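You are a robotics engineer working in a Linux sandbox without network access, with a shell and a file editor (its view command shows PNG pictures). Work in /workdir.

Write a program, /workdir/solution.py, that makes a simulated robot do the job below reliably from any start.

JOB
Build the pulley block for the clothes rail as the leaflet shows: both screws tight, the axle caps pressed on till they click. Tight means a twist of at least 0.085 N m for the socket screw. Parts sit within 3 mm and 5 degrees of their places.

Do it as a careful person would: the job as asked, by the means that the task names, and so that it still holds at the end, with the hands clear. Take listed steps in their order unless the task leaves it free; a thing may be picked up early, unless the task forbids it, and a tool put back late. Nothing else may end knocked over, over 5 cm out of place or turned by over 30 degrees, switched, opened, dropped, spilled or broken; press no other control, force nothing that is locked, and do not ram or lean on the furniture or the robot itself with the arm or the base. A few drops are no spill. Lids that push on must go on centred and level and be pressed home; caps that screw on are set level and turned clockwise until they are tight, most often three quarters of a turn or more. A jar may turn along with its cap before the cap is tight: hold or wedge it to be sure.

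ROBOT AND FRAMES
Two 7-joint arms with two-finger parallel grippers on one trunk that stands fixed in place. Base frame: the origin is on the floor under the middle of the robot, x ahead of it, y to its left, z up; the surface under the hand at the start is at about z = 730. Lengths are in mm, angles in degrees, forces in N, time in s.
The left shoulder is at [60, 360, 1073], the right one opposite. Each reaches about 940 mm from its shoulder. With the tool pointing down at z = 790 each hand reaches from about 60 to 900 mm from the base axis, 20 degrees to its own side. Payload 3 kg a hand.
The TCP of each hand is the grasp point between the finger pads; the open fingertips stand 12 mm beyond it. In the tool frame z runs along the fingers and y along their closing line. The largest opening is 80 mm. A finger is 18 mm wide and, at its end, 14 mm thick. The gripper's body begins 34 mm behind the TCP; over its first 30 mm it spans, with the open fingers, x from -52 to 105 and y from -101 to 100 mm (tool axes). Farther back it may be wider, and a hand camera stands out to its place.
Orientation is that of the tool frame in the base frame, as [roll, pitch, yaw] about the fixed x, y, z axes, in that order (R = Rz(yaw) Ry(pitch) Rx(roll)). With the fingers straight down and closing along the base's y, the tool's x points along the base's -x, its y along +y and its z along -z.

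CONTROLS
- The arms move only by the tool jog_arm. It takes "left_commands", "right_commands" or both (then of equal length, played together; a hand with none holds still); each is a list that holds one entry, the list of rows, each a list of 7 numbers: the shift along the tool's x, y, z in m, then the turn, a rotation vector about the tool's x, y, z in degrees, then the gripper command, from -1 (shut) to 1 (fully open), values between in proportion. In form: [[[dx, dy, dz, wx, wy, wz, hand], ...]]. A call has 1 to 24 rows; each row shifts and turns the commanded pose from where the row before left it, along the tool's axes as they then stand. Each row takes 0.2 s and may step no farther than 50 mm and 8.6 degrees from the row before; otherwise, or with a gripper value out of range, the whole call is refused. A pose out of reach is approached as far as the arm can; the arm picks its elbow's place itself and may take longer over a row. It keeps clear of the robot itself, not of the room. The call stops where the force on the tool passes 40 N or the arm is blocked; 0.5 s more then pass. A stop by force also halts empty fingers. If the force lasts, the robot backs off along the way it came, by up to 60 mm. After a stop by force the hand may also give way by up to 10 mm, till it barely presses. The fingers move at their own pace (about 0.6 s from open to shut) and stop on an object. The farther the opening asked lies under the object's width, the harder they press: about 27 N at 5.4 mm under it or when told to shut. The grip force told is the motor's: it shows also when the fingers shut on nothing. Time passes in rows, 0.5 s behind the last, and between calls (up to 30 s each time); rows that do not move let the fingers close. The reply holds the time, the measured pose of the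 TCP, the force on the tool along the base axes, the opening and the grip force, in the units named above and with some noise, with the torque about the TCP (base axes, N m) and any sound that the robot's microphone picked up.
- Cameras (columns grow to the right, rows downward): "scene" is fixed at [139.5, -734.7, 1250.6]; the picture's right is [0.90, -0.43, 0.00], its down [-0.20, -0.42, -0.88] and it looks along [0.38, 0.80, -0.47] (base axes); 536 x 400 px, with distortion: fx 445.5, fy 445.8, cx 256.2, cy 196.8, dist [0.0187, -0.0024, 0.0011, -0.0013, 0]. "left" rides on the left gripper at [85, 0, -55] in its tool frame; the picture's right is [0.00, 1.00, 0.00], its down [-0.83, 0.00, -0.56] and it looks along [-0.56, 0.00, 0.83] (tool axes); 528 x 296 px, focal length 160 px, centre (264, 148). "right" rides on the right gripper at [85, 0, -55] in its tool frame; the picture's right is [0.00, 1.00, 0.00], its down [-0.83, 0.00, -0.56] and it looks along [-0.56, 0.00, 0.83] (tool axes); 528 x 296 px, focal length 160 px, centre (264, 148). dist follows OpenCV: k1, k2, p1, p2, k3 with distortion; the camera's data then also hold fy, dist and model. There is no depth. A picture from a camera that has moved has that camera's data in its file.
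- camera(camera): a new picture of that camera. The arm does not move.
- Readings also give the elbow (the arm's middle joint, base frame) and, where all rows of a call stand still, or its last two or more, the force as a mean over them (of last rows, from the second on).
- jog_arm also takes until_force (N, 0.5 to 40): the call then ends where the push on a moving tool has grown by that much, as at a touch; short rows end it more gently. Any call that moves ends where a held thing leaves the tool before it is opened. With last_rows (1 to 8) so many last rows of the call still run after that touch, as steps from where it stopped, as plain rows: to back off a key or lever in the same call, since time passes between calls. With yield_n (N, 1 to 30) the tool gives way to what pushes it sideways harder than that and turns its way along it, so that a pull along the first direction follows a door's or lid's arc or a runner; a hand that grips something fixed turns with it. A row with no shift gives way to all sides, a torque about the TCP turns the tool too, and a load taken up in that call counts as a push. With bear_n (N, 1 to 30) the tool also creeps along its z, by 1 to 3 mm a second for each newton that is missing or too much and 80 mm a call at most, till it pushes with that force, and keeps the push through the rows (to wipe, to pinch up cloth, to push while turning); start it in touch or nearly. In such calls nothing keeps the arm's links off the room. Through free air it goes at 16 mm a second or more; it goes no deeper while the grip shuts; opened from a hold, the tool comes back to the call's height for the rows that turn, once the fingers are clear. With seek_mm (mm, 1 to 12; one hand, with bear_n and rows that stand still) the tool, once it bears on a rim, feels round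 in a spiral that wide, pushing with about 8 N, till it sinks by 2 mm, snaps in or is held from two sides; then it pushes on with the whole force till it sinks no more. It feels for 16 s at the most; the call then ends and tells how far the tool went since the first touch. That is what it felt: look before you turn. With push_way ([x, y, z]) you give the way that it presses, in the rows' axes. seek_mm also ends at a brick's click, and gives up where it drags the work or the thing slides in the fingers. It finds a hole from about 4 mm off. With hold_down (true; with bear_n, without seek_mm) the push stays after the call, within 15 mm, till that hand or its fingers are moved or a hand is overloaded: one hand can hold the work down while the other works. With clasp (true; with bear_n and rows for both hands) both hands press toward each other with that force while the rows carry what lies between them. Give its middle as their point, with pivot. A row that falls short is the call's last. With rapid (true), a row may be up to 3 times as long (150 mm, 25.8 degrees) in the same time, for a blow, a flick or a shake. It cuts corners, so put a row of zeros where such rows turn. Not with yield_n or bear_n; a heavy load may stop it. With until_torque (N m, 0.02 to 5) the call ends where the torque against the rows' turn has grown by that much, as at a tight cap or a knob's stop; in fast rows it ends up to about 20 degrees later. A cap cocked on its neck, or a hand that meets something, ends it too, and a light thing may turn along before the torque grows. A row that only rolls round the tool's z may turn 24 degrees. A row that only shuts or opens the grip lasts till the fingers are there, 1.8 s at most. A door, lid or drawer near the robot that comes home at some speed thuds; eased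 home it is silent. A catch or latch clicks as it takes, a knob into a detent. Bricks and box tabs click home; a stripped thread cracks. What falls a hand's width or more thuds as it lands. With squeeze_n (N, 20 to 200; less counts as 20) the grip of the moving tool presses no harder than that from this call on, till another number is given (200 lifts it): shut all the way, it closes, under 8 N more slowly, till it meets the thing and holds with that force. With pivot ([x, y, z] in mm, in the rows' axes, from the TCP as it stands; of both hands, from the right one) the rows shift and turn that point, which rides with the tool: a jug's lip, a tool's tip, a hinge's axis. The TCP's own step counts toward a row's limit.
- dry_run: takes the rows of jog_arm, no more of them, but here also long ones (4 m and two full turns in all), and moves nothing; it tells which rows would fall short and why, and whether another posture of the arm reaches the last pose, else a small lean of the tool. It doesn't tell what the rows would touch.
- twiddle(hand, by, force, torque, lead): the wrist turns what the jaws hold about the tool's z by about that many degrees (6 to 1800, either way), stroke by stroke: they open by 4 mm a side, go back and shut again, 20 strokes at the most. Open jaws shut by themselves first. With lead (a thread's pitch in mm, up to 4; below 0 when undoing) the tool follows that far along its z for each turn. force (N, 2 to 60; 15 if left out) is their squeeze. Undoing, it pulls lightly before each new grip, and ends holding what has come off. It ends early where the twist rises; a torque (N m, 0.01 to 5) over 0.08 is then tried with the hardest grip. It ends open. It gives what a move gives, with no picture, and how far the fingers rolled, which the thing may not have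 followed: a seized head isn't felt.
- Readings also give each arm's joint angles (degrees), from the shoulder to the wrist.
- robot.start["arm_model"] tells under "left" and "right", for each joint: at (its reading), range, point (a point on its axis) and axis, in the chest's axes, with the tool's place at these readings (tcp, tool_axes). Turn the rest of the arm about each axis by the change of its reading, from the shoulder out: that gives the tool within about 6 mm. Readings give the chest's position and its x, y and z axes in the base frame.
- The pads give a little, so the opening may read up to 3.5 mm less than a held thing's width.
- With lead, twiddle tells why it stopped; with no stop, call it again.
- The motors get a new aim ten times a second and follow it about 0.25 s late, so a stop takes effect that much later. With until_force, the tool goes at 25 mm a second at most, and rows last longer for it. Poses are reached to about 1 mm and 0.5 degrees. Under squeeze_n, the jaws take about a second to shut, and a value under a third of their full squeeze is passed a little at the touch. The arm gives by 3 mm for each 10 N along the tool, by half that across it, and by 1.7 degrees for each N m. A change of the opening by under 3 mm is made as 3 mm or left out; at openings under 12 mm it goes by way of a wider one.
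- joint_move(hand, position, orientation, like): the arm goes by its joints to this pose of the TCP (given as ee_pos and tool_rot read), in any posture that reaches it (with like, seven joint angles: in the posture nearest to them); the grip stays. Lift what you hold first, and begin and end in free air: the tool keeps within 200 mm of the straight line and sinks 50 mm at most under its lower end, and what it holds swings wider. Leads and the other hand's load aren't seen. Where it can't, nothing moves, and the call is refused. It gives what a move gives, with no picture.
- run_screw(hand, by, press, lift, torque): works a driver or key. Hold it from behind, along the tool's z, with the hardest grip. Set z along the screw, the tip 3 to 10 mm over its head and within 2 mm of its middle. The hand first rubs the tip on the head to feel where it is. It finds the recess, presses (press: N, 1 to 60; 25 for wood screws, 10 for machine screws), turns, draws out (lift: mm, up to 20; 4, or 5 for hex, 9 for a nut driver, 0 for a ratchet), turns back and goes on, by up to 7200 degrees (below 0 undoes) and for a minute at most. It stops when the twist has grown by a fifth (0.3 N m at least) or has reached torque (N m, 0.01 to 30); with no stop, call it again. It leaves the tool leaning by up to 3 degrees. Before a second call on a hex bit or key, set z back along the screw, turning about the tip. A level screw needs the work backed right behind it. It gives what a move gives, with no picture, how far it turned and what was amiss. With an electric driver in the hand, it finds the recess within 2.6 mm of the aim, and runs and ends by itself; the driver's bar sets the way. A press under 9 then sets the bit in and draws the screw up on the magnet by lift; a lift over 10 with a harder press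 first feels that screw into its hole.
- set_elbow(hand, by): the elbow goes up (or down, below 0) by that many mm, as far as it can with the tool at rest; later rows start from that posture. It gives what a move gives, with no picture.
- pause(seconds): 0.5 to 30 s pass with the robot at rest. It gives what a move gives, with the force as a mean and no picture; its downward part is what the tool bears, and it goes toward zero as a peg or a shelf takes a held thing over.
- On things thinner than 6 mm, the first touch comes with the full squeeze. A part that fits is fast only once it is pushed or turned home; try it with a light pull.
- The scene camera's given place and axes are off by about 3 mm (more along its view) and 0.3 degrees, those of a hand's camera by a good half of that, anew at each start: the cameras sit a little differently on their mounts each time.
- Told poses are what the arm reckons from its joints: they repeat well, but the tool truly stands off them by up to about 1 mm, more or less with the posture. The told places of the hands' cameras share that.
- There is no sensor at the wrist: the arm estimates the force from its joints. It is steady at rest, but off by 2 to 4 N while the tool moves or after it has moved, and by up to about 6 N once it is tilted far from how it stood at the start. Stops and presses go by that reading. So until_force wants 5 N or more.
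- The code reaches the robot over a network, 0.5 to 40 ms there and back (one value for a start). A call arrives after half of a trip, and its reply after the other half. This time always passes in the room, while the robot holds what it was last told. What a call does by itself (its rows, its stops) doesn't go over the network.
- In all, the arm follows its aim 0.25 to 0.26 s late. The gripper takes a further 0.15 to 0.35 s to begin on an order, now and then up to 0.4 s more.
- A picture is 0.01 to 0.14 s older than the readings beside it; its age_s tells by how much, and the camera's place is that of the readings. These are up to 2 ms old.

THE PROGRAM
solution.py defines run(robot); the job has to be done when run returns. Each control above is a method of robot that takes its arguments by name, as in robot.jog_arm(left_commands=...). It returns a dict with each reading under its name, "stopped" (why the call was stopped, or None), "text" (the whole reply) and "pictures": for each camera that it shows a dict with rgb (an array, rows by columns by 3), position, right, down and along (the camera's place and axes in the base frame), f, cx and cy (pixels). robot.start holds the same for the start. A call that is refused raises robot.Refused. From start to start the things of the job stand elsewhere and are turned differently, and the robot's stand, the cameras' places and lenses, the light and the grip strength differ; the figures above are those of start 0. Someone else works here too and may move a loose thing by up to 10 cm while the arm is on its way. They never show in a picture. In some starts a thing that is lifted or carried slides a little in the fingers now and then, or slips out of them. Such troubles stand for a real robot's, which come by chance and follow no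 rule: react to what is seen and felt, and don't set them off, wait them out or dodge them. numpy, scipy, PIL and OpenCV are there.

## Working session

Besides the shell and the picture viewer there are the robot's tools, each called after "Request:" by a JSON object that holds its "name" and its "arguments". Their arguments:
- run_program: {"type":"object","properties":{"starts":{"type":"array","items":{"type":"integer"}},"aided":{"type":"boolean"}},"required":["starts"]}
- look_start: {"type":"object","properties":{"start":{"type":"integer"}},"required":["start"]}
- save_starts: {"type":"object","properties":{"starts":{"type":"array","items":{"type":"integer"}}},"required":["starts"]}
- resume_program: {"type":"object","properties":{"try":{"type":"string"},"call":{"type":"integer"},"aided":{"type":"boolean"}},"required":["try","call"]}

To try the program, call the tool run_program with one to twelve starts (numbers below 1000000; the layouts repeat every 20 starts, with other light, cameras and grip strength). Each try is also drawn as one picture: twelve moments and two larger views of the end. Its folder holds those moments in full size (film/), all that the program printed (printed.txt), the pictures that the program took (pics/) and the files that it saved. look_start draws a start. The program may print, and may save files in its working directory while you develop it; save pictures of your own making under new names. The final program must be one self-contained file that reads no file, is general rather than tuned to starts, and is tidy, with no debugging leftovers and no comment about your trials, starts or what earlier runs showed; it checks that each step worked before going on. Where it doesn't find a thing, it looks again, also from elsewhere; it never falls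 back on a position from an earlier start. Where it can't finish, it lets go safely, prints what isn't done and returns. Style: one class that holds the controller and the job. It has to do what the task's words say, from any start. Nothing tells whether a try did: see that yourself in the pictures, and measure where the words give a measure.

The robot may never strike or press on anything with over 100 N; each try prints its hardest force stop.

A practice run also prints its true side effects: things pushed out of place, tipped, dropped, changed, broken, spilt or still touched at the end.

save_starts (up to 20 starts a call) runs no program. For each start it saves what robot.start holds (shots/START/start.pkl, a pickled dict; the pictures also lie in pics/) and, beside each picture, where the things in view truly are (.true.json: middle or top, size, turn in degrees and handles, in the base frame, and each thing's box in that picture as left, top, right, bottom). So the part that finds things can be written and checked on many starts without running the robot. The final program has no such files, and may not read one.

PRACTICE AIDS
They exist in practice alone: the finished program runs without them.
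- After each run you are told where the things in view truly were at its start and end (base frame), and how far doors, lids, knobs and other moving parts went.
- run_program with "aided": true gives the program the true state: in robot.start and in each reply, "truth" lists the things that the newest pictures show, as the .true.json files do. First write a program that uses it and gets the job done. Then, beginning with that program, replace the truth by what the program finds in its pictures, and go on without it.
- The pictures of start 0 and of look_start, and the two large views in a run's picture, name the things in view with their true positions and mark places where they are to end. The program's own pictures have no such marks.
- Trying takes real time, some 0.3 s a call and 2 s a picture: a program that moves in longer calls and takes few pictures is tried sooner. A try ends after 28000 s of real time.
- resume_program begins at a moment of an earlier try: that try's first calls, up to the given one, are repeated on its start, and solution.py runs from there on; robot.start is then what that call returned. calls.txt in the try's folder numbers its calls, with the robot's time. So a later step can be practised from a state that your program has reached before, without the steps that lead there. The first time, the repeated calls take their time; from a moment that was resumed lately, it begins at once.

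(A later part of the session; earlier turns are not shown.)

Request:
{"name": "run_program", "arguments": {"starts": [240,241,242,243,244,245,246,247,248,249,250,251]}}

```text
start 240: the program ran to its end; ended at 741 s after 421 calls; force stops 0; side effects: none; picture: runs/032_start240/film.png
truly, at the start (base frame, mm): upper cheek middle [573.0, 1.0, 758.0], turned -90.0 degrees; axle middle [395.0, 165.0, 769.0], turned -90.0 degrees; flanged bush middle [277.0, 128.0, 751.0], turned 54.0 degrees; large sheave middle [606.0, 285.0, 749.0], turned -171.0 degrees; axle middle [450.0, 165.0, 769.0], turned -90.0 degrees; flanged bush middle [376.0, -12.0, 751.0], turned 100.0 degrees; small sheave middle [585.0, 192.0, 749.0], turned 137.0 degrees; hanging eye middle [471.0, 339.0, 741.0], turned -49.0 degrees; spacer middle [364.0, -314.0, 741.0], turned 142.0 degrees; axle cap middle [306.0, -115.0, 748.0], turned -177.0 degrees; socket screw middle [445.0, -165.0, 769.0], turned -90.0 degrees; axle cap middle [483.0, -209.0, 748.0], turned 33.0 degrees; socket screw middle [495.0, -165.0, 769.0], turned -90.0 degrees; hex screwdriver middle [540.0, -255.0, 815.0], turned -90.0 degrees; lower cheek middle [475.0, 1.0, 748.0], turned -90.0 degrees; pulley leaflet middle [768.0, -40.0, 863.0], turned -86.0 degrees
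truly, at the end (base frame, mm): upper cheek middle [476.0, 1.0, 778.0], turned -91.0 degrees; axle middle [475.0, -26.0, 769.0], turned -89.0 degrees; flanged bush middle [476.0, -26.0, 763.0], turned 55.0 degrees; large sheave middle [476.0, 23.0, 763.0], turned 144.0 degrees; axle middle [476.0, 24.0, 769.0], turned -88.0 degrees; flanged bush middle [476.0, 24.0, 763.0], turned 99.0 degrees; small sheave middle [476.0, -26.0, 763.0], turned 92.0 degrees; hanging eye middle [476.0, 85.0, 761.0], turned -91.0 degrees; spacer middle [475.0, -67.0, 761.0], turned 140.0 degrees; axle cap middle [475.0, -26.0, 791.0], turned -177.0 degrees; socket screw middle [475.0, -66.0, 767.0], turned 85.0 degrees; axle cap middle [476.0, 24.0, 791.0], turned 33.0 degrees; socket screw middle [476.0, 70.0, 767.0], turned 84.0 degrees; hex screwdriver middle [541.0, -255.0, 815.0], turned -90.0 degrees
The pulley block is built.

start 241: the program ran to its end; ended at 796 s after 459 calls; force stops 0; side effects: none; picture: runs/032_start241/film.png
truly, at the start (base frame, mm): upper cheek middle [573.0, 1.0, 758.0], turned -90.0 degrees; axle middle [395.0, 165.0, 769.0], turned -90.0 degrees; flanged bush middle [376.0, 312.0, 739.0], turned 107.0 degrees; large sheave middle [607.0, 289.0, 749.0], turned -106.0 degrees; axle middle [450.0, 165.0, 769.0], turned -90.0 degrees; flanged bush middle [302.0, 29.0, 751.0], turned -95.0 degrees; small sheave middle [524.0, 324.0, 737.0], turned -62.0 degrees; hanging eye middle [303.0, 122.0, 753.0], turned -144.0 degrees; spacer middle [305.0, -99.0, 753.0], turned 123.0 degrees; axle cap middle [381.0, -210.0, 748.0], turned 69.0 degrees; socket screw middle [445.0, -165.0, 769.0], turned -90.0 degrees; axle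 cap middle [461.0, -346.0, 736.0], turned -120.0 degrees; socket screw middle [495.0, -165.0, 769.0], turned -90.0 degrees; hex screwdriver middle [540.0, -255.0, 815.0], turned -90.0 degrees; pulley leaflet middle [771.0, -23.0, 863.0], turned -85.0 degrees; lower cheek middle [475.0, 1.0, 748.0], turned -90.0 degrees
truly, at the end (base frame, mm): upper cheek middle [475.0, 2.0, 778.0], turned -90.0 degrees; axle middle [475.0, -26.0, 769.0], turned -88.0 degrees; large sheave middle [475.0, 25.0, 763.0], turned -135.0 degrees; axle middle [475.0, 24.0, 769.0], turned -85.0 degrees; small sheave middle [475.0, -25.0, 763.0], turned -61.0 degrees; hanging eye middle [476.0, 86.0, 761.0], turned -90.0 degrees; spacer middle [474.0, -66.0, 761.0], turned 124.0 degrees; axle cap middle [475.0, -26.0, 791.0], turned 68.0 degrees; socket screw middle [474.0, -66.0, 767.0], turned 75.0 degrees; axle cap middle [475.0, 24.0, 791.0], turned -105.0 degrees; socket screw middle [475.0, 70.0, 767.0], turned 73.0 degrees; hex screwdriver middle [540.0, -255.0, 815.0], turned -90.0 degrees
The pulley block is built.

start 242: the program ran to its end; ended at 848 s after 496 calls; force stops 1, the hardest at 40 N; side effects: none; picture: runs/032_start242/film.png
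truly, at the start (base frame, mm): upper cheek middle [573.0, -49.0, 758.0], turned -90.0 degrees; axle middle [395.0, 115.0, 769.0], turned -90.0 degrees; flanged bush middle [274.0, 46.0, 751.0], turned -74.0 degrees; large sheave middle [568.0, 109.0, 749.0], turned 171.0 degrees; axle middle [450.0, 115.0, 769.0], turned -90.0 degrees; flanged bush middle [417.0, 182.0, 751.0], turned 142.0 degrees; small sheave middle [610.0, 182.0, 749.0], turned 125.0 degrees; hanging eye middle [298.0, -100.0, 753.0], turned 65.0 degrees; spacer middle [307.0, -291.0, 753.0], turned 124.0 degrees; axle cap middle [379.0, -403.0, 736.0], turned 23.0 degrees; socket screw middle [445.0, -215.0, 769.0], turned -90.0 degrees; axle cap middle [444.0, -391.0, 736.0], turned -114.0 degrees; socket screw middle [495.0, -215.0, 769.0], turned -90.0 degrees; hex screwdriver middle [540.0, -305.0, 815.0], turned -90.0 degrees; lower cheek middle [475.0, -49.0, 748.0], turned -90.0 degrees; pulley board middle [445.0, -50.0, 760.0], turned -90.0 degrees
truly, at the end (base frame, mm): upper cheek middle [475.0, -49.0, 778.0], turned -90.0 degrees; axle middle [475.0, -76.0, 769.0], turned -89.0 degrees; large sheave middle [475.0, -26.0, 763.0], turned 154.0 degrees; small sheave middle [475.0, -76.0, 763.0], turned 65.0 degrees; hanging eye middle [476.0, 35.0, 761.0], turned -91.0 degrees; axle cap middle [475.0, -76.0, 791.0], turned 52.0 degrees; socket screw middle [474.0, -116.0, 767.0], turned 72.0 degrees; axle cap middle [475.0, -26.0, 791.0], turned -99.0 degrees; socket screw middle [476.0, 20.0, 767.0], turned 1.0 degrees; hex screwdriver middle [539.0, -303.0, 815.0], turned -37.0 degrees
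Trying to tighten a screw: the driver missed the socket
The pulley block is built.

start 243: the program ran to its end; ended at 726 s after 423 calls; force stops 0; side effects: none; picture: runs/032_start243/film.png
truly, at the start (base frame, mm): upper cheek middle [573.0, 51.0, 758.0], turned -90.0 degrees; axle middle [395.0, 215.0, 769.0], turned -90.0 degrees; flanged bush middle [452.0, 392.0, 739.0], turned -77.0 degrees; large sheave middle [512.0, 306.0, 749.0], turned -34.0 degrees; axle middle [450.0, 215.0, 769.0], turned -90.0 degrees; flanged bush middle [296.0, 228.0, 751.0], turned 62.0 degrees; small sheave middle [593.0, 310.0, 749.0], turned -176.0 degrees; hanging eye middle [318.0, -23.0, 753.0], turned -77.0 degrees; spacer middle [352.0, -117.0, 753.0], turned 75.0 degrees; axle cap middle [491.0, -159.0, 748.0], turned -12.0 degrees; socket screw middle [445.0, -115.0, 769.0], turned -90.0 degrees; axle cap middle [308.0, -237.0, 748.0], turned -119.0 degrees; socket screw middle [495.0, -115.0, 769.0], turned -90.0 degrees; hex screwdriver middle [540.0, -205.0, 815.0], turned -90.0 degrees; pulley leaflet middle [783.0, 45.0, 863.0], turned -84.0 degrees; lower cheek middle [475.0, 51.0, 748.0], turned -90.0 degrees
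truly, at the end (base frame, mm): upper cheek middle [475.0, 50.0, 778.0], turned -90.0 degrees; axle middle [475.0, 24.0, 769.0], turned -85.0 degrees; large sheave middle [476.0, 73.0, 763.0], turned -61.0 degrees; axle middle [475.0, 74.0, 769.0], turned -88.0 degrees; small sheave middle [475.0, 23.0, 763.0], turned 139.0 degrees; hanging eye middle [476.0, 135.0, 761.0], turned -90.0 degrees; spacer middle [474.0, -16.0, 761.0], turned 74.0 degrees; axle cap middle [475.0, 74.0, 791.0], turned -32.0 degrees; socket screw middle [475.0, -16.0, 767.0], turned 102.0 degrees; axle cap middle [475.0, 24.0, 791.0], turned -88.0 degrees; socket screw middle [476.0, 120.0, 767.0], turned 99.0 degrees; hex screwdriver middle [540.0, -207.0, 815.0], turned -89.0 degrees
Trying to fit the large sheave: the large sheave slipped from the fingers
The pulley block is built.

start 244: the program ran to its end; ended at 781 s after 445 calls; force stops 0; side effects: none; picture: runs/032_start244/film.png
truly, at the start (base frame, mm): upper cheek middle [673.0, -99.0, 758.0], turned -90.0 degrees; axle middle [495.0, 65.0, 769.0], turned -90.0 degrees; flanged bush middle [424.0, 128.0, 751.0], turned 23.0 degrees; large sheave middle [598.0, 224.0, 737.0], turned -99.0 degrees; axle middle [550.0, 65.0, 769.0], turned -90.0 degrees; flanged bush middle [372.0, -65.0, 751.0], turned 38.0 degrees; small sheave middle [660.0, 33.0, 749.0], turned -130.0 degrees; hanging eye middle [452.0, -93.0, 753.0], turned 34.0 degrees; spacer middle [539.0, 213.0, 740.0], turned 0.0 degrees; axle cap middle [426.0, -318.0, 748.0], turned -143.0 degrees; socket screw middle [545.0, -265.0, 769.0], turned -90.0 degrees; axle cap middle [431.0, -236.0, 748.0], turned 12.0 degrees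; socket screw middle [595.0, -265.0, 769.0], turned -90.0 degrees; hex screwdriver middle [640.0, -355.0, 815.0], turned -90.0 degrees; pulley board middle [545.0, -100.0, 760.0], turned -90.0 degrees; lower cheek middle [575.0, -99.0, 748.0], turned -90.0 degrees
truly, at the end (base frame, mm): upper cheek middle [576.0, -97.0, 778.0], turned -91.0 degrees; axle middle [575.0, -125.0, 769.0], turned -88.0 degrees; flanged bush middle [575.0, -125.0, 763.0], turned 14.0 degrees; large sheave middle [575.0, -75.0, 763.0], turned -110.0 degrees; axle middle [576.0, -75.0, 769.0], turned -89.0 degrees; flanged bush middle [576.0, -75.0, 763.0], turned 37.0 degrees; small sheave middle [575.0, -124.0, 763.0], turned -131.0 degrees; hanging eye middle [576.0, -14.0, 761.0], turned -91.0 degrees; spacer middle [574.0, -165.0, 761.0], turned -168.0 degrees; axle cap middle [576.0, -75.0, 791.0], turned -140.0 degrees; socket screw middle [574.0, -165.0, 767.0], turned 36.0 degrees; axle cap middle [575.0, -125.0, 792.0], turned 8.0 degrees; socket screw middle [576.0, -29.0, 767.0], turned 71.0 degrees; hex screwdriver middle [640.0, -352.0, 815.0], turned -89.0 degrees
The pulley block is built.

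start 245: the program ran to its end; ended at 810 s after 457 calls; force stops 0; side effects: none; picture: runs/032_start245/film.png
truly, at the start (base frame, mm): upper cheek middle [723.0, 51.0, 758.0], turned -90.0 degrees; axle middle [545.0, 215.0, 769.0], turned -90.0 degrees; flanged bush middle [441.0, 158.0, 751.0], turned -95.0 degrees; large sheave middle [697.0, 346.0, 747.0], turned 101.0 degrees; axle middle [600.0, 215.0, 769.0], turned -90.0 degrees; flanged bush middle [501.0, 369.0, 739.0], turned 2.0 degrees; small sheave middle [738.0, 181.0, 749.0], turned -108.0 degrees; hanging eye middle [607.0, -208.0, 753.0], turned 155.0 degrees; spacer middle [453.0, 286.0, 753.0], turned 47.0 degrees; axle cap middle [489.0, -233.0, 748.0], turned -86.0 degrees; socket screw middle [595.0, -115.0, 769.0], turned -90.0 degrees; axle cap middle [433.0, -18.0, 748.0], turned 48.0 degrees; socket screw middle [645.0, -115.0, 769.0], turned -90.0 degrees; hex screwdriver middle [690.0, -205.0, 815.0], turned -90.0 degrees; lower cheek middle [625.0, 51.0, 748.0], turned -90.0 degrees; pulley board middle [595.0, 50.0, 760.0], turned -90.0 degrees
truly, at the end (base frame, mm): upper cheek middle [625.0, 53.0, 778.0], turned -90.0 degrees; axle middle [625.0, 25.0, 769.0], turned -85.0 degrees; large sheave middle [625.0, 76.0, 763.0], turned 15.0 degrees; axle middle [625.0, 75.0, 769.0], turned -91.0 degrees; hanging eye middle [625.0, 137.0, 761.0], turned -90.0 degrees; spacer middle [625.0, -15.0, 761.0], turned -45.0 degrees; axle cap middle [625.0, 75.0, 792.0], turned -86.0 degrees; socket screw middle [624.0, -15.0, 767.0], turned 82.0 degrees; axle cap middle [625.0, 25.0, 791.0], turned 48.0 degrees; socket screw middle [625.0, 121.0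, 767.0], turned 79.0 degrees
Trying to fit the spacer: the spacer slipped from the fingers
Trying to tighten a screw: the hex screwdriver slipped from the fingers
The pulley block is built.

start 246: the program ran to its end; ended at 740 s after 433 calls; force stops 1, the hardest at 40 N; side effects: none; picture: runs/032_start246/film.png
truly, at the start (base frame, mm): upper cheek middle [623.0, 1.0, 758.0], turned -90.0 degrees; axle middle [445.0, 165.0, 769.0], turned -90.0 degrees; flanged bush middle [451.0, 84.0, 751.0], turned -167.0 degrees; large sheave middle [576.0, 271.0, 749.0], turned 47.0 degrees; axle middle [500.0, 165.0, 769.0], turned -90.0 degrees; flanged bush middle [462.0, 263.0, 751.0], turned -100.0 degrees; small sheave middle [666.0, 297.0, 747.0], turned 106.0 degrees; hanging eye middle [372.0, 62.0, 753.0], turned 139.0 degrees; spacer middle [332.0, -218.0, 753.0], turned 157.0 degrees; axle cap middle [400.0, -217.0, 748.0], turned 50.0 degrees; socket screw middle [495.0, -165.0, 769.0], turned -90.0 degrees; axle cap middle [352.0, -65.0, 748.0], turned -16.0 degrees; socket screw middle [545.0, -165.0, 769.0], turned -90.0 degrees; hex screwdriver middle [590.0, -255.0, 815.0], turned -90.0 degrees; lower cheek middle [525.0, 1.0, 748.0], turned -90.0 degrees; pulley board middle [495.0, 0.0, 760.0], turned -90.0 degrees
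truly, at the end (base frame, mm): upper cheek middle [525.0, 2.0, 778.0], turned -90.0 degrees; axle middle [525.0, -25.0, 769.0], turned -92.0 degrees; flanged bush middle [526.0, 25.0, 763.0], turned -166.0 degrees; large sheave middle [526.0, 25.0, 763.0], turned 47.0 degrees; axle middle [525.0, 25.0, 769.0], turned -95.0 degrees; small sheave middle [525.0, -25.0, 763.0], turned 99.0 degrees; hanging eye middle [526.0, 86.0, 761.0], turned -90.0 degrees; spacer middle [525.0, -65.0, 761.0], turned 165.0 degrees; axle cap middle [525.0, 25.0, 791.0], turned 50.0 degrees; axle cap middle [525.0, -25.0, 791.0], turned -16.0 degrees; hex screwdriver middle [591.0, -255.0, 815.0], turned -90.0 degrees
The pulley block is built.

start 247: the program ran to its end; ended at 712 s after 412 calls; force stops 0; side effects: none; picture: runs/032_start247/film.png
truly, at the start (base frame, mm): upper cheek middle [623.0, -49.0, 758.0], turned -90.0 degrees; axle middle [445.0, 115.0, 769.0], turned -90.0 degrees; flanged bush middle [358.0, 173.0, 751.0], turned 95.0 degrees; large sheave middle [587.0, 283.0, 737.0], turned 52.0 degrees; axle middle [500.0, 115.0, 769.0], turned -90.0 degrees; flanged bush middle [349.0, 93.0, 751.0], turned 91.0 degrees; small sheave middle [552.0, 115.0, 749.0], turned 18.0 degrees; hanging eye middle [387.0, 274.0, 741.0], turned 53.0 degrees; spacer middle [537.0, -282.0, 753.0], turned -38.0 degrees; axle cap middle [458.0, -120.0, 748.0], turned -139.0 degrees; socket screw middle [495.0, -215.0, 769.0], turned -90.0 degrees; axle cap middle [410.0, -155.0, 748.0], turned 44.0 degrees; socket screw middle [545.0, -215.0, 769.0], turned -90.0 degrees; hex screwdriver middle [590.0, -305.0, 815.0], turned -90.0 degrees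; pulley leaflet middle [828.0, -156.0, 863.0], turned -95.0 degrees; lower cheek middle [525.0, -49.0, 748.0], turned -90.0 degrees
truly, at the end (base frame, mm): upper cheek middle [526.0, -49.0, 778.0], turned -91.0 degrees; axle middle [525.0, -76.0, 769.0], turned -89.0 degrees; large sheave middle [526.0, -26.0, 763.0], turned 51.0 degrees; axle middle [526.0, -26.0, 769.0], turned -88.0 degrees; flanged bush middle [526.0, -26.0, 763.0], turned 90.0 degrees; small sheave middle [525.0, -76.0, 763.0], turned -27.0 degrees; hanging eye middle [526.0, 35.0, 761.0], turned -91.0 degrees; spacer middle [525.0, -116.0, 761.0], turned -67.0 degrees; axle cap middle [526.0, -26.0, 791.0], turned -139.0 degrees; socket screw middle [524.0, -116.0, 767.0], turned 78.0 degrees; axle cap middle [525.0, -76.0, 791.0], turned 44.0 degrees; socket screw middle [526.0, 20.0, 767.0], turned 89.0 degrees; hex screwdriver middle [590.0, -307.0, 815.0], turned -90.0 degrees
The pulley block is built.

start 248: the program ran to its end; ended at 788 s after 445 calls; force stops 0; side effects: none; picture: runs/032_start248/film.png
truly, at the start (base frame, mm): upper cheek middle [623.0, 1.0, 758.0], turned -90.0 degrees; axle middle [445.0, 165.0, 769.0], turned -90.0 degrees; flanged bush middle [504.0, 330.0, 739.0], turned -61.0 degrees; large sheave middle [561.0, 166.0, 749.0], turned 93.0 degrees; axle middle [500.0, 165.0, 769.0], turned -90.0 degrees; flanged bush middle [532.0, 287.0, 751.0], turned 174.0 degrees; small sheave middle [672.0, 279.0, 749.0], turned 75.0 degrees; hanging eye middle [414.0, -226.0, 753.0], turned 85.0 degrees; spacer middle [364.0, -263.0, 753.0], turned -33.0 degrees; axle cap middle [343.0, -91.0, 748.0], turned -169.0 degrees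; socket screw middle [495.0, -165.0, 769.0], turned -90.0 degrees; axle cap middle [462.0, -97.0, 748.0], turned -3.0 degrees; socket screw middle [545.0, -165.0, 769.0], turned -90.0 degrees; hex screwdriver middle [590.0, -255.0, 815.0], turned -90.0 degrees; pulley leaflet middle [831.0, -4.0, 863.0], turned -87.0 degrees; lower cheek middle [525.0, 1.0, 748.0], turned -90.0 degrees
truly, at the end (base frame, mm): upper cheek middle [524.0, 3.0, 778.0], turned -91.0 degrees; axle middle [524.0, -25.0, 769.0], turned -79.0 degrees; flanged bush middle [524.0, -25.0, 763.0], turned -75.0 degrees; large sheave middle [525.0, 26.0, 763.0], turned 63.0 degrees; axle middle [525.0, 25.0, 769.0], turned -87.0 degrees; flanged bush middle [525.0, 25.0, 763.0], turned 156.0 degrees; small sheave middle [524.0, -25.0, 763.0], turned 15.0 degrees; hanging eye middle [526.0, 86.0, 761.0], turned -91.0 degrees; axle cap middle [524.0, -25.0, 791.0], turned -169.0 degrees; socket screw middle [524.0, -65.0, 767.0], turned 71.0 degrees; axle cap middle [525.0, 26.0, 791.0], turned 12.0 degrees; socket screw middle [526.0, 71.0, 767.0], turned 69.0 degrees; hex screwdriver middle [590.0, -255.0, 815.0], turned -90.0 degrees
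The pulley block is built.

start 249: the program ran to its end; ended at 798 s after 466 calls; force stops 0; side effects: none; picture: runs/032_start249/film.png
truly, at the start (base frame, mm): upper cheek middle [673.0, -99.0, 758.0], turned -90.0 degrees; axle middle [495.0, 65.0, 769.0], turned -90.0 degrees; flanged bush middle [405.0, 24.0, 751.0], turned -113.0 degrees; large sheave middle [637.0, 220.0, 737.0], turned -78.0 degrees; axle middle [550.0, 65.0, 769.0], turned -90.0 degrees; flanged bush middle [485.0, 24.0, 751.0], turned -46.0 degrees; small sheave middle [667.0, 145.0, 749.0], turned -3.0 degrees; hanging eye middle [484.0, -274.0, 753.0], turned 38.0 degrees; spacer middle [412.0, -311.0, 753.0], turned 46.0 degrees; axle cap middle [451.0, -426.0, 736.0], turned 18.0 degrees; socket screw middle [545.0, -265.0, 769.0], turned -90.0 degrees; axle cap middle [380.0, -142.0, 748.0], turned -10.0 degrees; socket screw middle [595.0, -265.0, 769.0], turned -90.0 degrees; hex screwdriver middle [640.0, -355.0, 815.0], turned -90.0 degrees; lower cheek middle [575.0, -99.0, 748.0], turned -90.0 degrees; pulley board middle [545.0, -100.0, 760.0], turned -90.0 degrees
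truly, at the end (base frame, mm): upper cheek middle [575.0, -99.0, 778.0], turned -91.0 degrees; axle middle [575.0, -126.0, 769.0], turned -90.0 degrees; flanged bush middle [575.0, -126.0, 763.0], turned -114.0 degrees; large sheave middle [575.0, -76.0, 763.0], turned -81.0 degrees; axle middle [576.0, -76.0, 769.0], turned -90.0 degrees; flanged bush middle [576.0, -76.0, 763.0], turned -47.0 degrees; small sheave middle [575.0, -126.0, 763.0], turned -20.0 degrees; hanging eye middle [576.0, -15.0, 761.0], turned -91.0 degrees; spacer middle [575.0, -166.0, 761.0], turned 59.0 degrees; axle cap middle [576.0, -76.0, 791.0], turned -92.0 degrees; socket screw middle [574.0, -166.0, 767.0], turned 83.0 degrees; axle cap middle [575.0, -126.0, 791.0], turned -7.0 degrees; socket screw middle [576.0, -30.0, 767.0], turned 82.0 degrees; hex screwdriver middle [640.0, -353.0, 815.0], turned -90.0 degrees
The pulley block is built.

start 250: the program ran to its end; ended at 742 s after 427 calls; force stops 0; side effects: none; picture: runs/032_start250/film.png
truly, at the start (base frame, mm): upper cheek middle [723.0, -99.0, 758.0], turned -90.0 degrees; axle middle [545.0, 65.0, 769.0], turned -90.0 degrees; flanged bush middle [484.0, 70.0, 751.0], turned 48.0 degrees; large sheave middle [736.0, 140.0, 749.0], turned 104.0 degrees; axle middle [600.0, 65.0, 769.0], turned -90.0 degrees; flanged bush middle [484.0, 183.0, 751.0], turned -170.0 degrees; small sheave middle [650.0, 238.0, 737.0], turned 59.0 degrees; hanging eye middle [575.0, -223.0, 753.0], turned 14.0 degrees; spacer middle [538.0, -105.0, 753.0], turned 152.0 degrees; axle cap middle [556.0, -279.0, 748.0], turned 111.0 degrees; socket screw middle [595.0, -265.0, 769.0], turned -90.0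 degrees; axle cap middle [618.0, -450.0, 736.0], turned -1.0 degrees; socket screw middle [645.0, -265.0, 769.0], turned -90.0 degrees; hex screwdriver middle [690.0, -355.0, 815.0], turned -90.0 degrees; pulley board middle [595.0, -100.0, 760.0], turned -90.0 degrees; lower cheek middle [625.0, -99.0, 748.0], turned -90.0 degrees
truly, at the end (base frame, mm): upper cheek middle [625.0, -98.0, 778.0], turned -91.0 degrees; axle middle [625.0, -125.0, 769.0], turned -96.0 degrees; flanged bush middle [626.0, -75.0, 763.0], turned 49.0 degrees; large sheave middle [626.0, -75.0, 763.0], turned 59.0 degrees; axle middle [626.0, -75.0, 769.0], turned -92.0 degrees; flanged bush middle [625.0, -125.0, 763.0], turned -172.0 degrees; small sheave middle [625.0, -125.0, 763.0], turned 60.0 degrees; hanging eye middle [626.0, -14.0, 761.0], turned -91.0 degrees; spacer middle [624.0, -166.0, 761.0], turned 164.0 degrees; axle cap middle [625.0, -125.0, 791.0], turned 124.0 degrees; socket screw middle [624.0, -165.0, 767.0], turned 81.0 degrees; axle cap middle [626.0, -75.0, 791.0], turned 14.0 degrees; socket screw middle [626.0, -29.0, 767.0], turned 92.0 degrees; hex screwdriver middle [689.0, -355.0, 815.0], turned -90.0 degrees
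The pulley block is built.

start 251: the program ran to its end; ended at 738 s after 430 calls; force stops 0; side effects: none; picture: runs/032_start251/film.png
truly, at the start (base frame, mm): upper cheek middle [673.0, 1.0, 758.0], turned -90.0 degrees; axle middle [495.0, 165.0, 769.0], turned -90.0 degrees; flanged bush middle [390.0, 37.0, 751.0], turned -90.0 degrees; large sheave middle [641.0, 311.0, 744.0], turned -142.0 degrees; axle middle [550.0, 165.0, 769.0], turned -90.0 degrees; flanged bush middle [402.0, 160.0, 751.0], turned -24.0 degrees; small sheave middle [686.0, 226.0, 749.0], turned 158.0 degrees; hanging eye middle [497.0, -45.0, 753.0], turned -40.0 degrees; spacer middle [438.0, -273.0, 753.0], turned 135.0 degrees; axle cap middle [522.0, 45.0, 748.0], turned 129.0 degrees; socket screw middle [545.0, -165.0, 769.0], turned -90.0 degrees; axle cap middle [455.0, -137.0, 748.0], turned -125.0 degrees; socket screw middle [595.0, -165.0, 769.0], turned -90.0 degrees; hex screwdriver middle [640.0, -255.0, 815.0], turned -90.0 degrees; pulley leaflet middle [859.0, 19.0, 863.0], turned -94.0 degrees; lower cheek middle [575.0, 1.0, 748.0], turned -90.0 degrees
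truly, at the end (base frame, mm): upper cheek middle [576.0, 1.0, 778.0], turned -91.0 degrees; large sheave middle [575.0, 24.0, 763.0], turned -38.0 degrees; hanging eye middle [576.0, 85.0, 761.0], turned -91.0 degrees; axle cap middle [575.0, -26.0, 791.0], turned -172.0 degrees; socket screw middle [574.0, -66.0, 767.0], turned 80.0 degrees; axle cap middle [576.0, 24.0, 791.0], turned -129.0 degrees; socket screw middle [576.0, 70.0, 767.0], turned 90.0 degrees; hex screwdriver middle [639.0, -253.0, 815.0], turned -90.0 degrees
Trying to set an axle cap on: the axle cap is no longer where it was
The pulley block is built.
```

```bash
cd /workdir; cp solution.py dev/solution_v9_final.py; ls runs/032_start246 runs/032_start246/film; head -5 runs/032_start246/calls.txt; for s in 242 246; do grep -n -i "stop\|force" runs/032_start$s/calls.txt | grep -v until | head; done
```

```text
runs/032_start246:
calls.txt
film
film.png
pics
printed.txt
solution.py

runs/032_start246/film:
00_0s.png
01_29s.png
02_89s.png
03_116s.png
04_148s.png
05_189s.png
06_248s.png
07_311s.png
08_385s.png
09_480s.png
10_629s.png
11_740s.png
1 2.6 s jog_arm
2 4.7 s jog_arm
3 4.7 s camera
4 8.5 s jog_arm
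5 8.5 s camera
```

View /workdir/runs/032_start245/film.png

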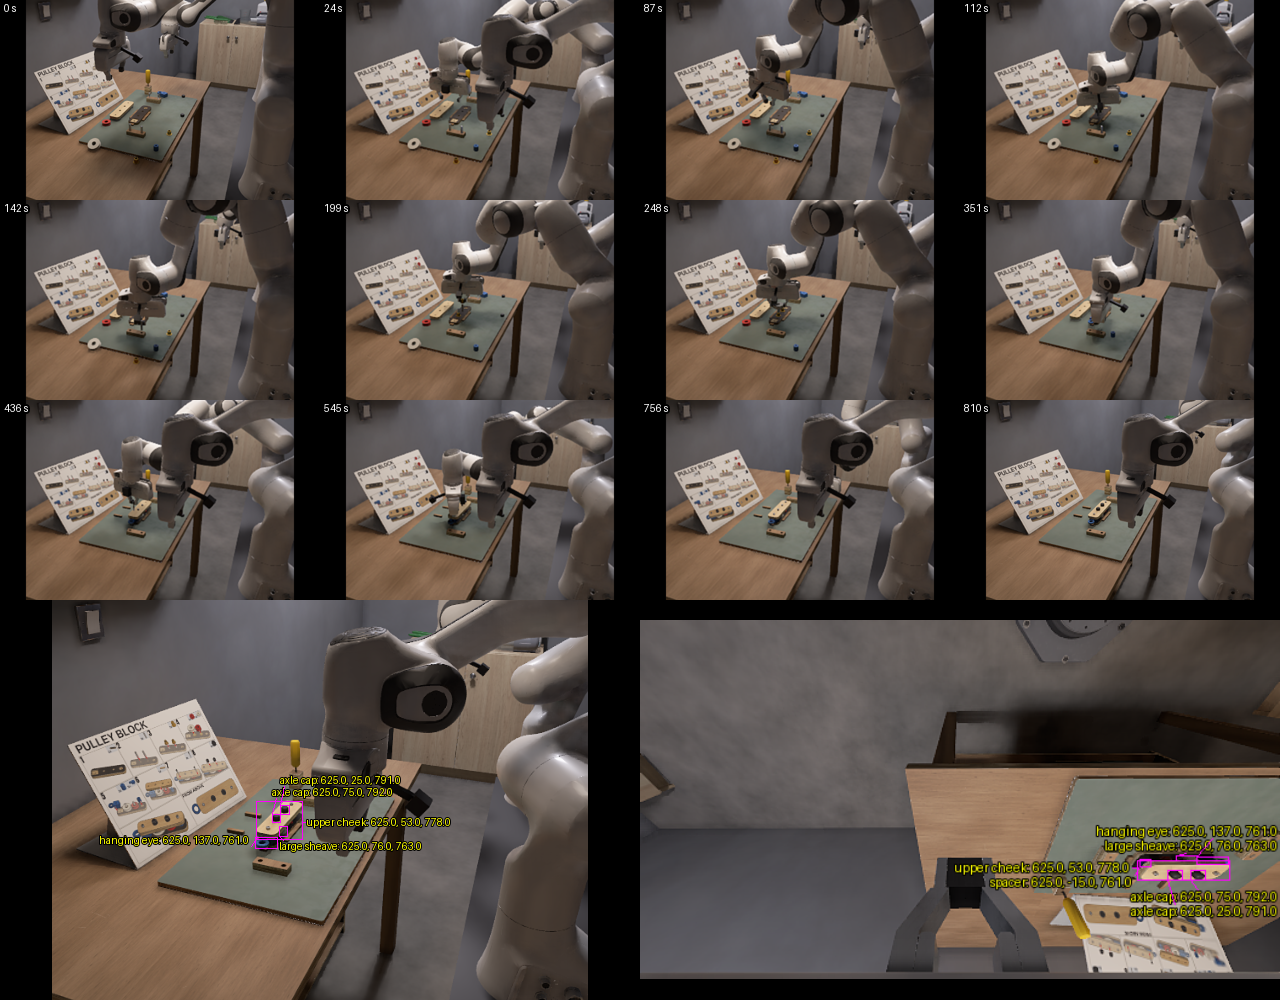

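View /workdir/runs/032_start246/film.png

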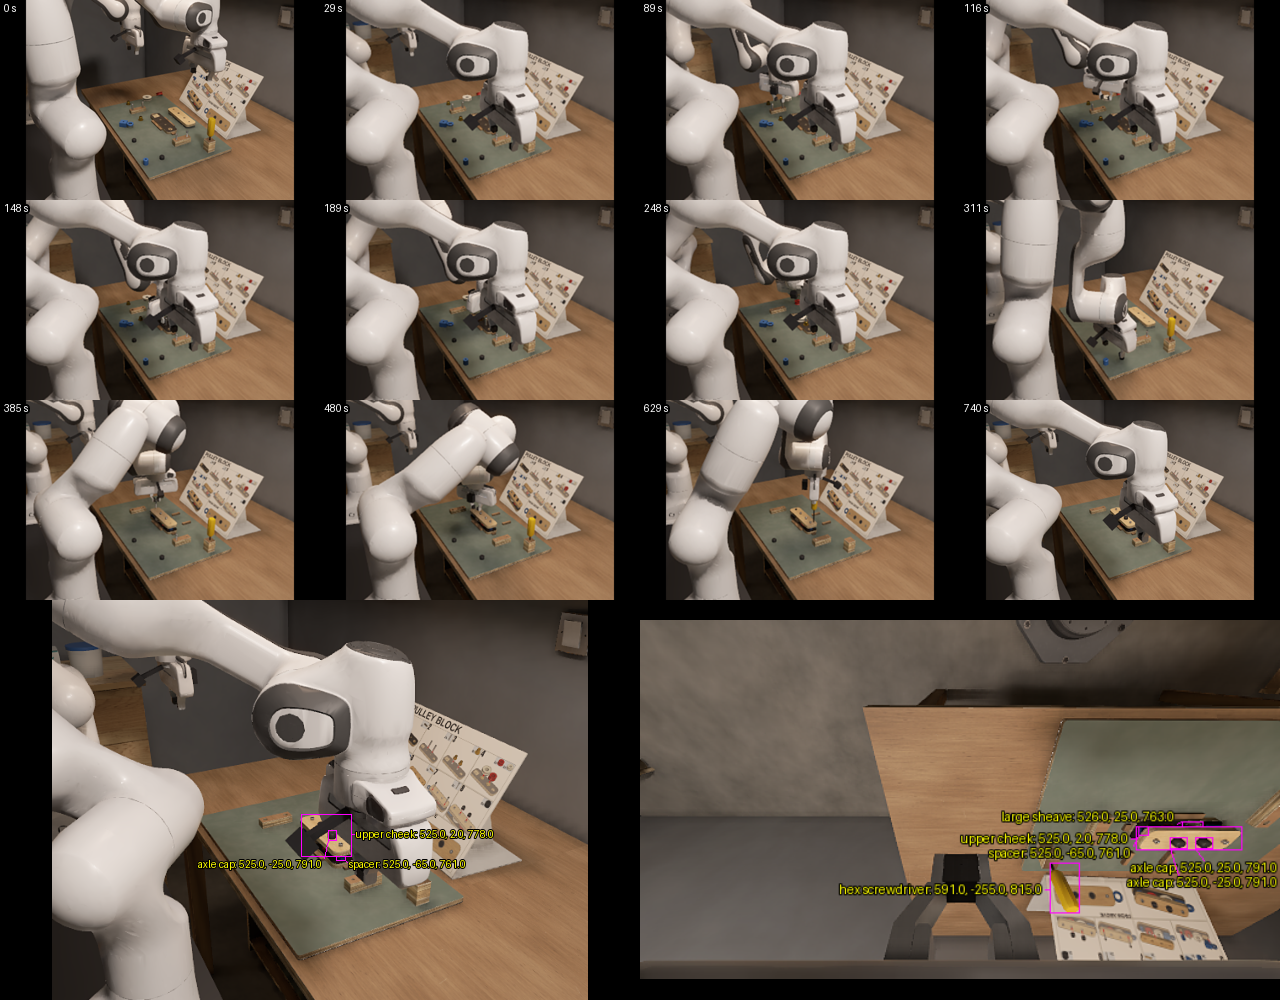

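```bash
cd /workdir; awk '$1>335 {d=$2-p; printf "%s:%s%.1f ", $1, ($4=="camera"?"C":($4=="dry_run"?"D":"")), d} {p=$2}' runs/032_start242/calls.txt; echo; echo; awk '$1>335 {d=$2-p; printf "%s:%s%.1f ", $1, ($4=="camera"?"C":($4=="dry_run"?"D":"")), d} {p=$2}' runs/032_start246/calls.txt; echo; cat dev/lg.sh; cat dev/devlog.py | head -80; grep -h -i "passed\|40 N\|force" runs/029_*/log.txt | grep -v "grown\|until_force" | head
```

```text
336:2.7 337:C0.0 338:3.0 339:C0.0 340:D0.3 341:1.6 342:C0.0 343:0.7 344:2.9 345:1.3 346:1.0 347:4.1 348:4.7 349:0.7 350:1.3 351:C0.0 352:0.9 353:2.9 354:1.5 355:1.5 356:1.5 357:1.5 358:1.5 359:1.6 360:1.5 361:1.5 362:1.5 363:1.5 364:1.5 365:1.5 366:1.5 367:1.5 368:1.6 369:1.5 370:1.5 371:1.5 372:1.5 373:0.9 374:0.7 375:5.3 376:3.8 377:4.7 378:0.7 379:1.3 380:C0.0 381:0.9 382:3.3 383:1.5 384:1.6 385:1.5 386:1.6 387:1.5 388:0.9 389:0.7 390:2.6 391:4.9 392:0.7 393:1.3 394:C0.0 395:0.8 396:3.3 397:1.6 398:1.5 399:1.5 400:0.9 401:0.7 402:2.7 403:C0.0 404:0.8 405:0.7 406:0.7 407:3.2 408:0.7 409:0.8 410:1.6 411:0.7 412:0.8 413:1.6 414:0.7 415:0.7 416:1.6 417:0.8 418:1.1 419:C0.0 420:0.8 421:0.7 422:5.3 423:5.3 424:1.9 425:1.3 426:1.0 427:1.5 428:C0.0 429:2.9 430:C0.0 431:2.7 432:C0.0 433:3.0 434:C0.0 435:D0.6 436:2.2 437:C0.0 438:2.8 439:1.3 440:0.9 441:4.5 442:C0.0 443:0.8 444:2.1 445:1.4 446:0.7 447:1.1 448:C0.0 449:1.2 450:1.1 451:4.5 452:0.8 453:3.7 454:C0.0 455:2.9 456:C0.1 457:2.4 458:2.1 459:C0.0 460:2.1 461:C0.0 462:2.4 463:C0.0 464:0.8 465:2.5 466:2.3 467:C0.0 468:2.2 469:C0.0 470:2.4 471:C0.0 472:1.7 473:3.1 474:3.1 475:C0.0 476:2.9 477:C0.0 478:D0.8 479:1.5 480:C0.0 481:2.7 482:1.4 483:0.9 484:4.6 485:C0.0 486:0.8 487:1.3 488:1.3 489:0.9 490:1.1 491:C0.0 492:1.2 493:1.1 494:4.4 495:0.7 496:3.7 

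336:1.7 337:1.0 338:4.1 339:4.8 340:0.7 341:1.3 342:C0.1 343:0.9 344:3.3 345:1.6 346:1.5 347:1.5 348:1.6 349:1.5 350:1.5 351:0.9 352:0.8 353:0.7 354:2.9 355:4.8 356:0.7 357:1.4 358:C0.0 359:0.8 360:2.9 361:1.5 362:1.5 363:1.6 364:1.5 365:1.5 366:1.5 367:1.6 368:1.5 369:0.9 370:0.8 371:2.7 372:C0.0 373:0.9 374:0.7 375:0.7 376:5.3 377:5.4 378:2.4 379:1.3 380:0.9 381:1.6 382:C0.0 383:3.0 384:C0.0 385:2.7 386:C0.0 387:3.0 388:C0.0 389:D0.8 390:1.3 391:C0.1 392:2.2 393:1.3 394:0.9 395:3.4 396:C0.0 397:0.8 398:1.8 399:0.7 400:1.1 401:1.8 402:0.7 403:1.1 404:C0.1 405:1.1 406:1.2 407:4.5 408:0.8 409:0.7 410:2.1 411:C0.1 412:2.9 413:C0.1 414:D0.7 415:2.5 416:C0.1 417:2.2 418:1.5 419:0.9 420:2.6 421:C0.0 422:0.8 423:2.2 424:1.1 425:0.8 426:1.1 427:C0.0 428:1.2 429:1.1 430:4.8 431:0.7 432:0.7 433:4.2 
#!/bin/bash
# lg.sh RUN FROM TO
awk -v a=$2 -v b=$3 '$1>=a && $1<=b' /workdir/runs/$1/log.txt | grep -v -E "  pic |dry_run" | sed -e "s/[a-z]* joints allow[^]]*\]//; s/{'bear_n': 8}/B/; s/{'until_force': \([0-9]*\)}/U\1/; s/HELD truth-est/H/; s/truth-est/T/; s/  */ /g; s/jog //; s/stopped in row.*/STOP/; s/stops so far.*//; s/ Mz [-0-9.]* / /; s/array//g; s/ lean 0 / /; s/ [0-9.]*s$//; s/\[ /[/g" | cut -c1-${4:-170}
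import pickle as _pickle, time as _time, traceback as _tb


def _install_logging():
    L = open('log.txt', 'w', buffering=1)
    S = Record(n=0, truth={}, b=None, pics=[], crops=[], depth=0, t0=_time.process_time())
    np.set_printoptions(suppress=True, precision=1, linewidth=200)
    def log(*a): print('%4d %6.1f' % (S.n, S.b.reading['clock']), *a, file=L)
    def things(r):
        T = r.get('truth')
        return [] if T is None else T['things'] if isinstance(T, dict) else T
    def truth_of(name, p):
        c = [t for t in S.truth.values() if t['name'] == name]
        if not c: return ''
        t = min(c, key=lambda t: np.linalg.norm(np.array(t['centre']) - p))
        return 'truth-est %s tilt %d yaw %d' % (np.array(t['centre']) - p, t['tilt'], t['yaw'])
    def centre(body, place): return carry(place, {'hanging eye': (0, 16.25, 0), 'hex screwdriver': (0, 0, -29), 'upper cheek': (0, 2, 0), 'lower cheek': (0, 2, 0)}.get(body.name, (0, 0, 0)))
    class Spy:
        def __init__(s, r): s.r = r; s.start = r.start; s.Refused = r.Refused
        def __getattr__(s, name):
            def call(**kw):
                S.n += 1
                if S.b.reading['clock'] > LIMIT: raise TimeoutError('dev limit')
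                r = getattr(s.r, name)(**kw); b = S.b; h = b.hand
                if things(r): S.truth = dict(enumerate(things(r)))
                extra = ' | '.join(l for l in r['text'].split('\n') if not l.startswith(('left_', 'right_', 'chest', 'clock', 'truth')) and 'joints allow' not in l)
                if name == 'jog_arm':
                    b.reading = r; held = ''
                    if b.held: held = 'HELD ' + truth_of(b.held.thing.body.name, centre(b.held.thing.body, b.tool() @ b.held.hold))
                    log('  jog', h[0], len(kw[h + '_commands'][0]), {k: v for k, v in kw.items() if 'comm' not in k} or '', np.array(r[h + '_ee_pos']), tool_angles(h, b.tool()),
                        'F', r[h + '_contact_force'], 'Mz', r[h + '_moment'][2], 'w', r[h + '_width'], held, extra[:110])
                elif name == 'camera':
                    S.pics.append(dict(n=S.n, hand=h, tool=b.tool(), width=b.read('width'), mount=b.mount[h], colour=b.board_colour.get(h), truth=things(r),
                                       shot={k: v for k, v in r['pictures'][h].items() if k != 'rgb'}, frame=b.frames.get(h),
                                       held=b.held and (b.held.thing.body.name, b.held.hold), things=[(t.body.name, t.place) for t in b.things]))
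                    log('  pic', len(S.pics) - 1, h)
                else: log('  ' + name, {k: v for k, v in r.items() if k not in ('text', 'truth', 'pictures')}, r['text'][:300])
                return r
            return call
    def crop(views, fit, title):
        for view in views[-3:]:
            e = drawn_edges(view, fit.body, np.linalg.inv(view.camera) @ fit.place)
            if not len(e.spots): continue
            c = (e.spots.max(0) + e.spots.min(0)) / 2; k = min(4, 150 / (np.ptp(e.spots, axis=0).max() + 12))
            M = np.float32([[-k, 0, 80 + k * c[0]], [0, -k, 80 + k * c[1]]])
            im = (255 * np.clip(cv2.warpAffine(view.image, M, (160, 160), flags=cv2.INTER_CUBIC) / 255, 0, 1) ** 0.65).astype(np.uint8)
            for u in (e.spots @ M[:, :2].T + M[:, 2])[::2]:
                if 0 <= u[0] < 159 and 0 <= u[1] < 159: im[int(u[1] + .5), int(u[0] + .5)] = (255, 0, 255)
            cv2.putText(im, '%d %s %.2f' % (S.n, title, fit.share), (1, 11), 0, .38, (0, 255, 255), 1)
            S.crops.append(im)
    def wrap_fit(name):
        f = globals()[name]
        def g(views, body, *a, **k):
            t = _time.process_time(); fit = f(views, body, *a, **k); p = centre(body, fit.place)
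            log('   ', name, len(views), body.name, p, 'moved', (fit.place - a[0])[:3, 3] if name == 'confirm' else '', 'lean %.0f share %.2f merit %.1f' % (lean_of(fit.place), fit.share, fit.merit),
                [(round(lean_of(g.place)), round(float(g.merit), 1)) for g in getattr(fit, 'rivals', [])[:3]] or '', truth_of(body.name, p), '%.1fs' % (_time.process_time() - t))
            if fit.share > .3 or name == 'confirm': crop(views if name != 'confirm' or len(views) < 3 else [], fit, name[:3])
            return fit
        globals()[name] = g
    wrap_fit('confirm'); wrap_fit('recognise')
    def wrap(name, after=None):
        f = getattr(PulleyBuilder, name)
        def g(b, *a, **k):
            log(name.upper(), b.hand, *[getattr(x, 'name', None) or getattr(getattr(x, 'body', None), 'name', None) or (x if isinstance(x, (tuple, str)) else '') for x in a])
            try: r = f(b, *a, **k)
            except Exception as e:
                if not getattr(e, 'seen', 0): log('SNAG', repr(e)); e.seen = 1
                raise
            if after: after(b, r, *a)
            return r
        setattr(PulleyBuilder, name, g)
    for name in ('fit', 'run_in', 'tighten', 'press', 'find', 'insert', 'set_down', 'check_seated', 'spot_loose_parts', 'cover', 'search', 'sweep', 'overlook'): wrap(name)
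    def wrap_held():
        f = fit_held
        def g(view, body, tool, hold):
            H = f(view, body, tool, hold); P = tool @ H; tip = [0, 0, body.solids[:, 5].min()]; sh = edge_support([view], body, P)[0][0]
            log('    sight', body.name, 'tip', (carry(P, tip) - carry(tool @ hold, tip)), 'lean %.1f share %.2f' % (lean_of(P), sh), truth_of(body.name, centre(body, P)))
            crop([view], Record(body=body, place=P, share=sh), 'held'); return H
        globals()['fit_held'] = g
        f2 = fit_tip
```

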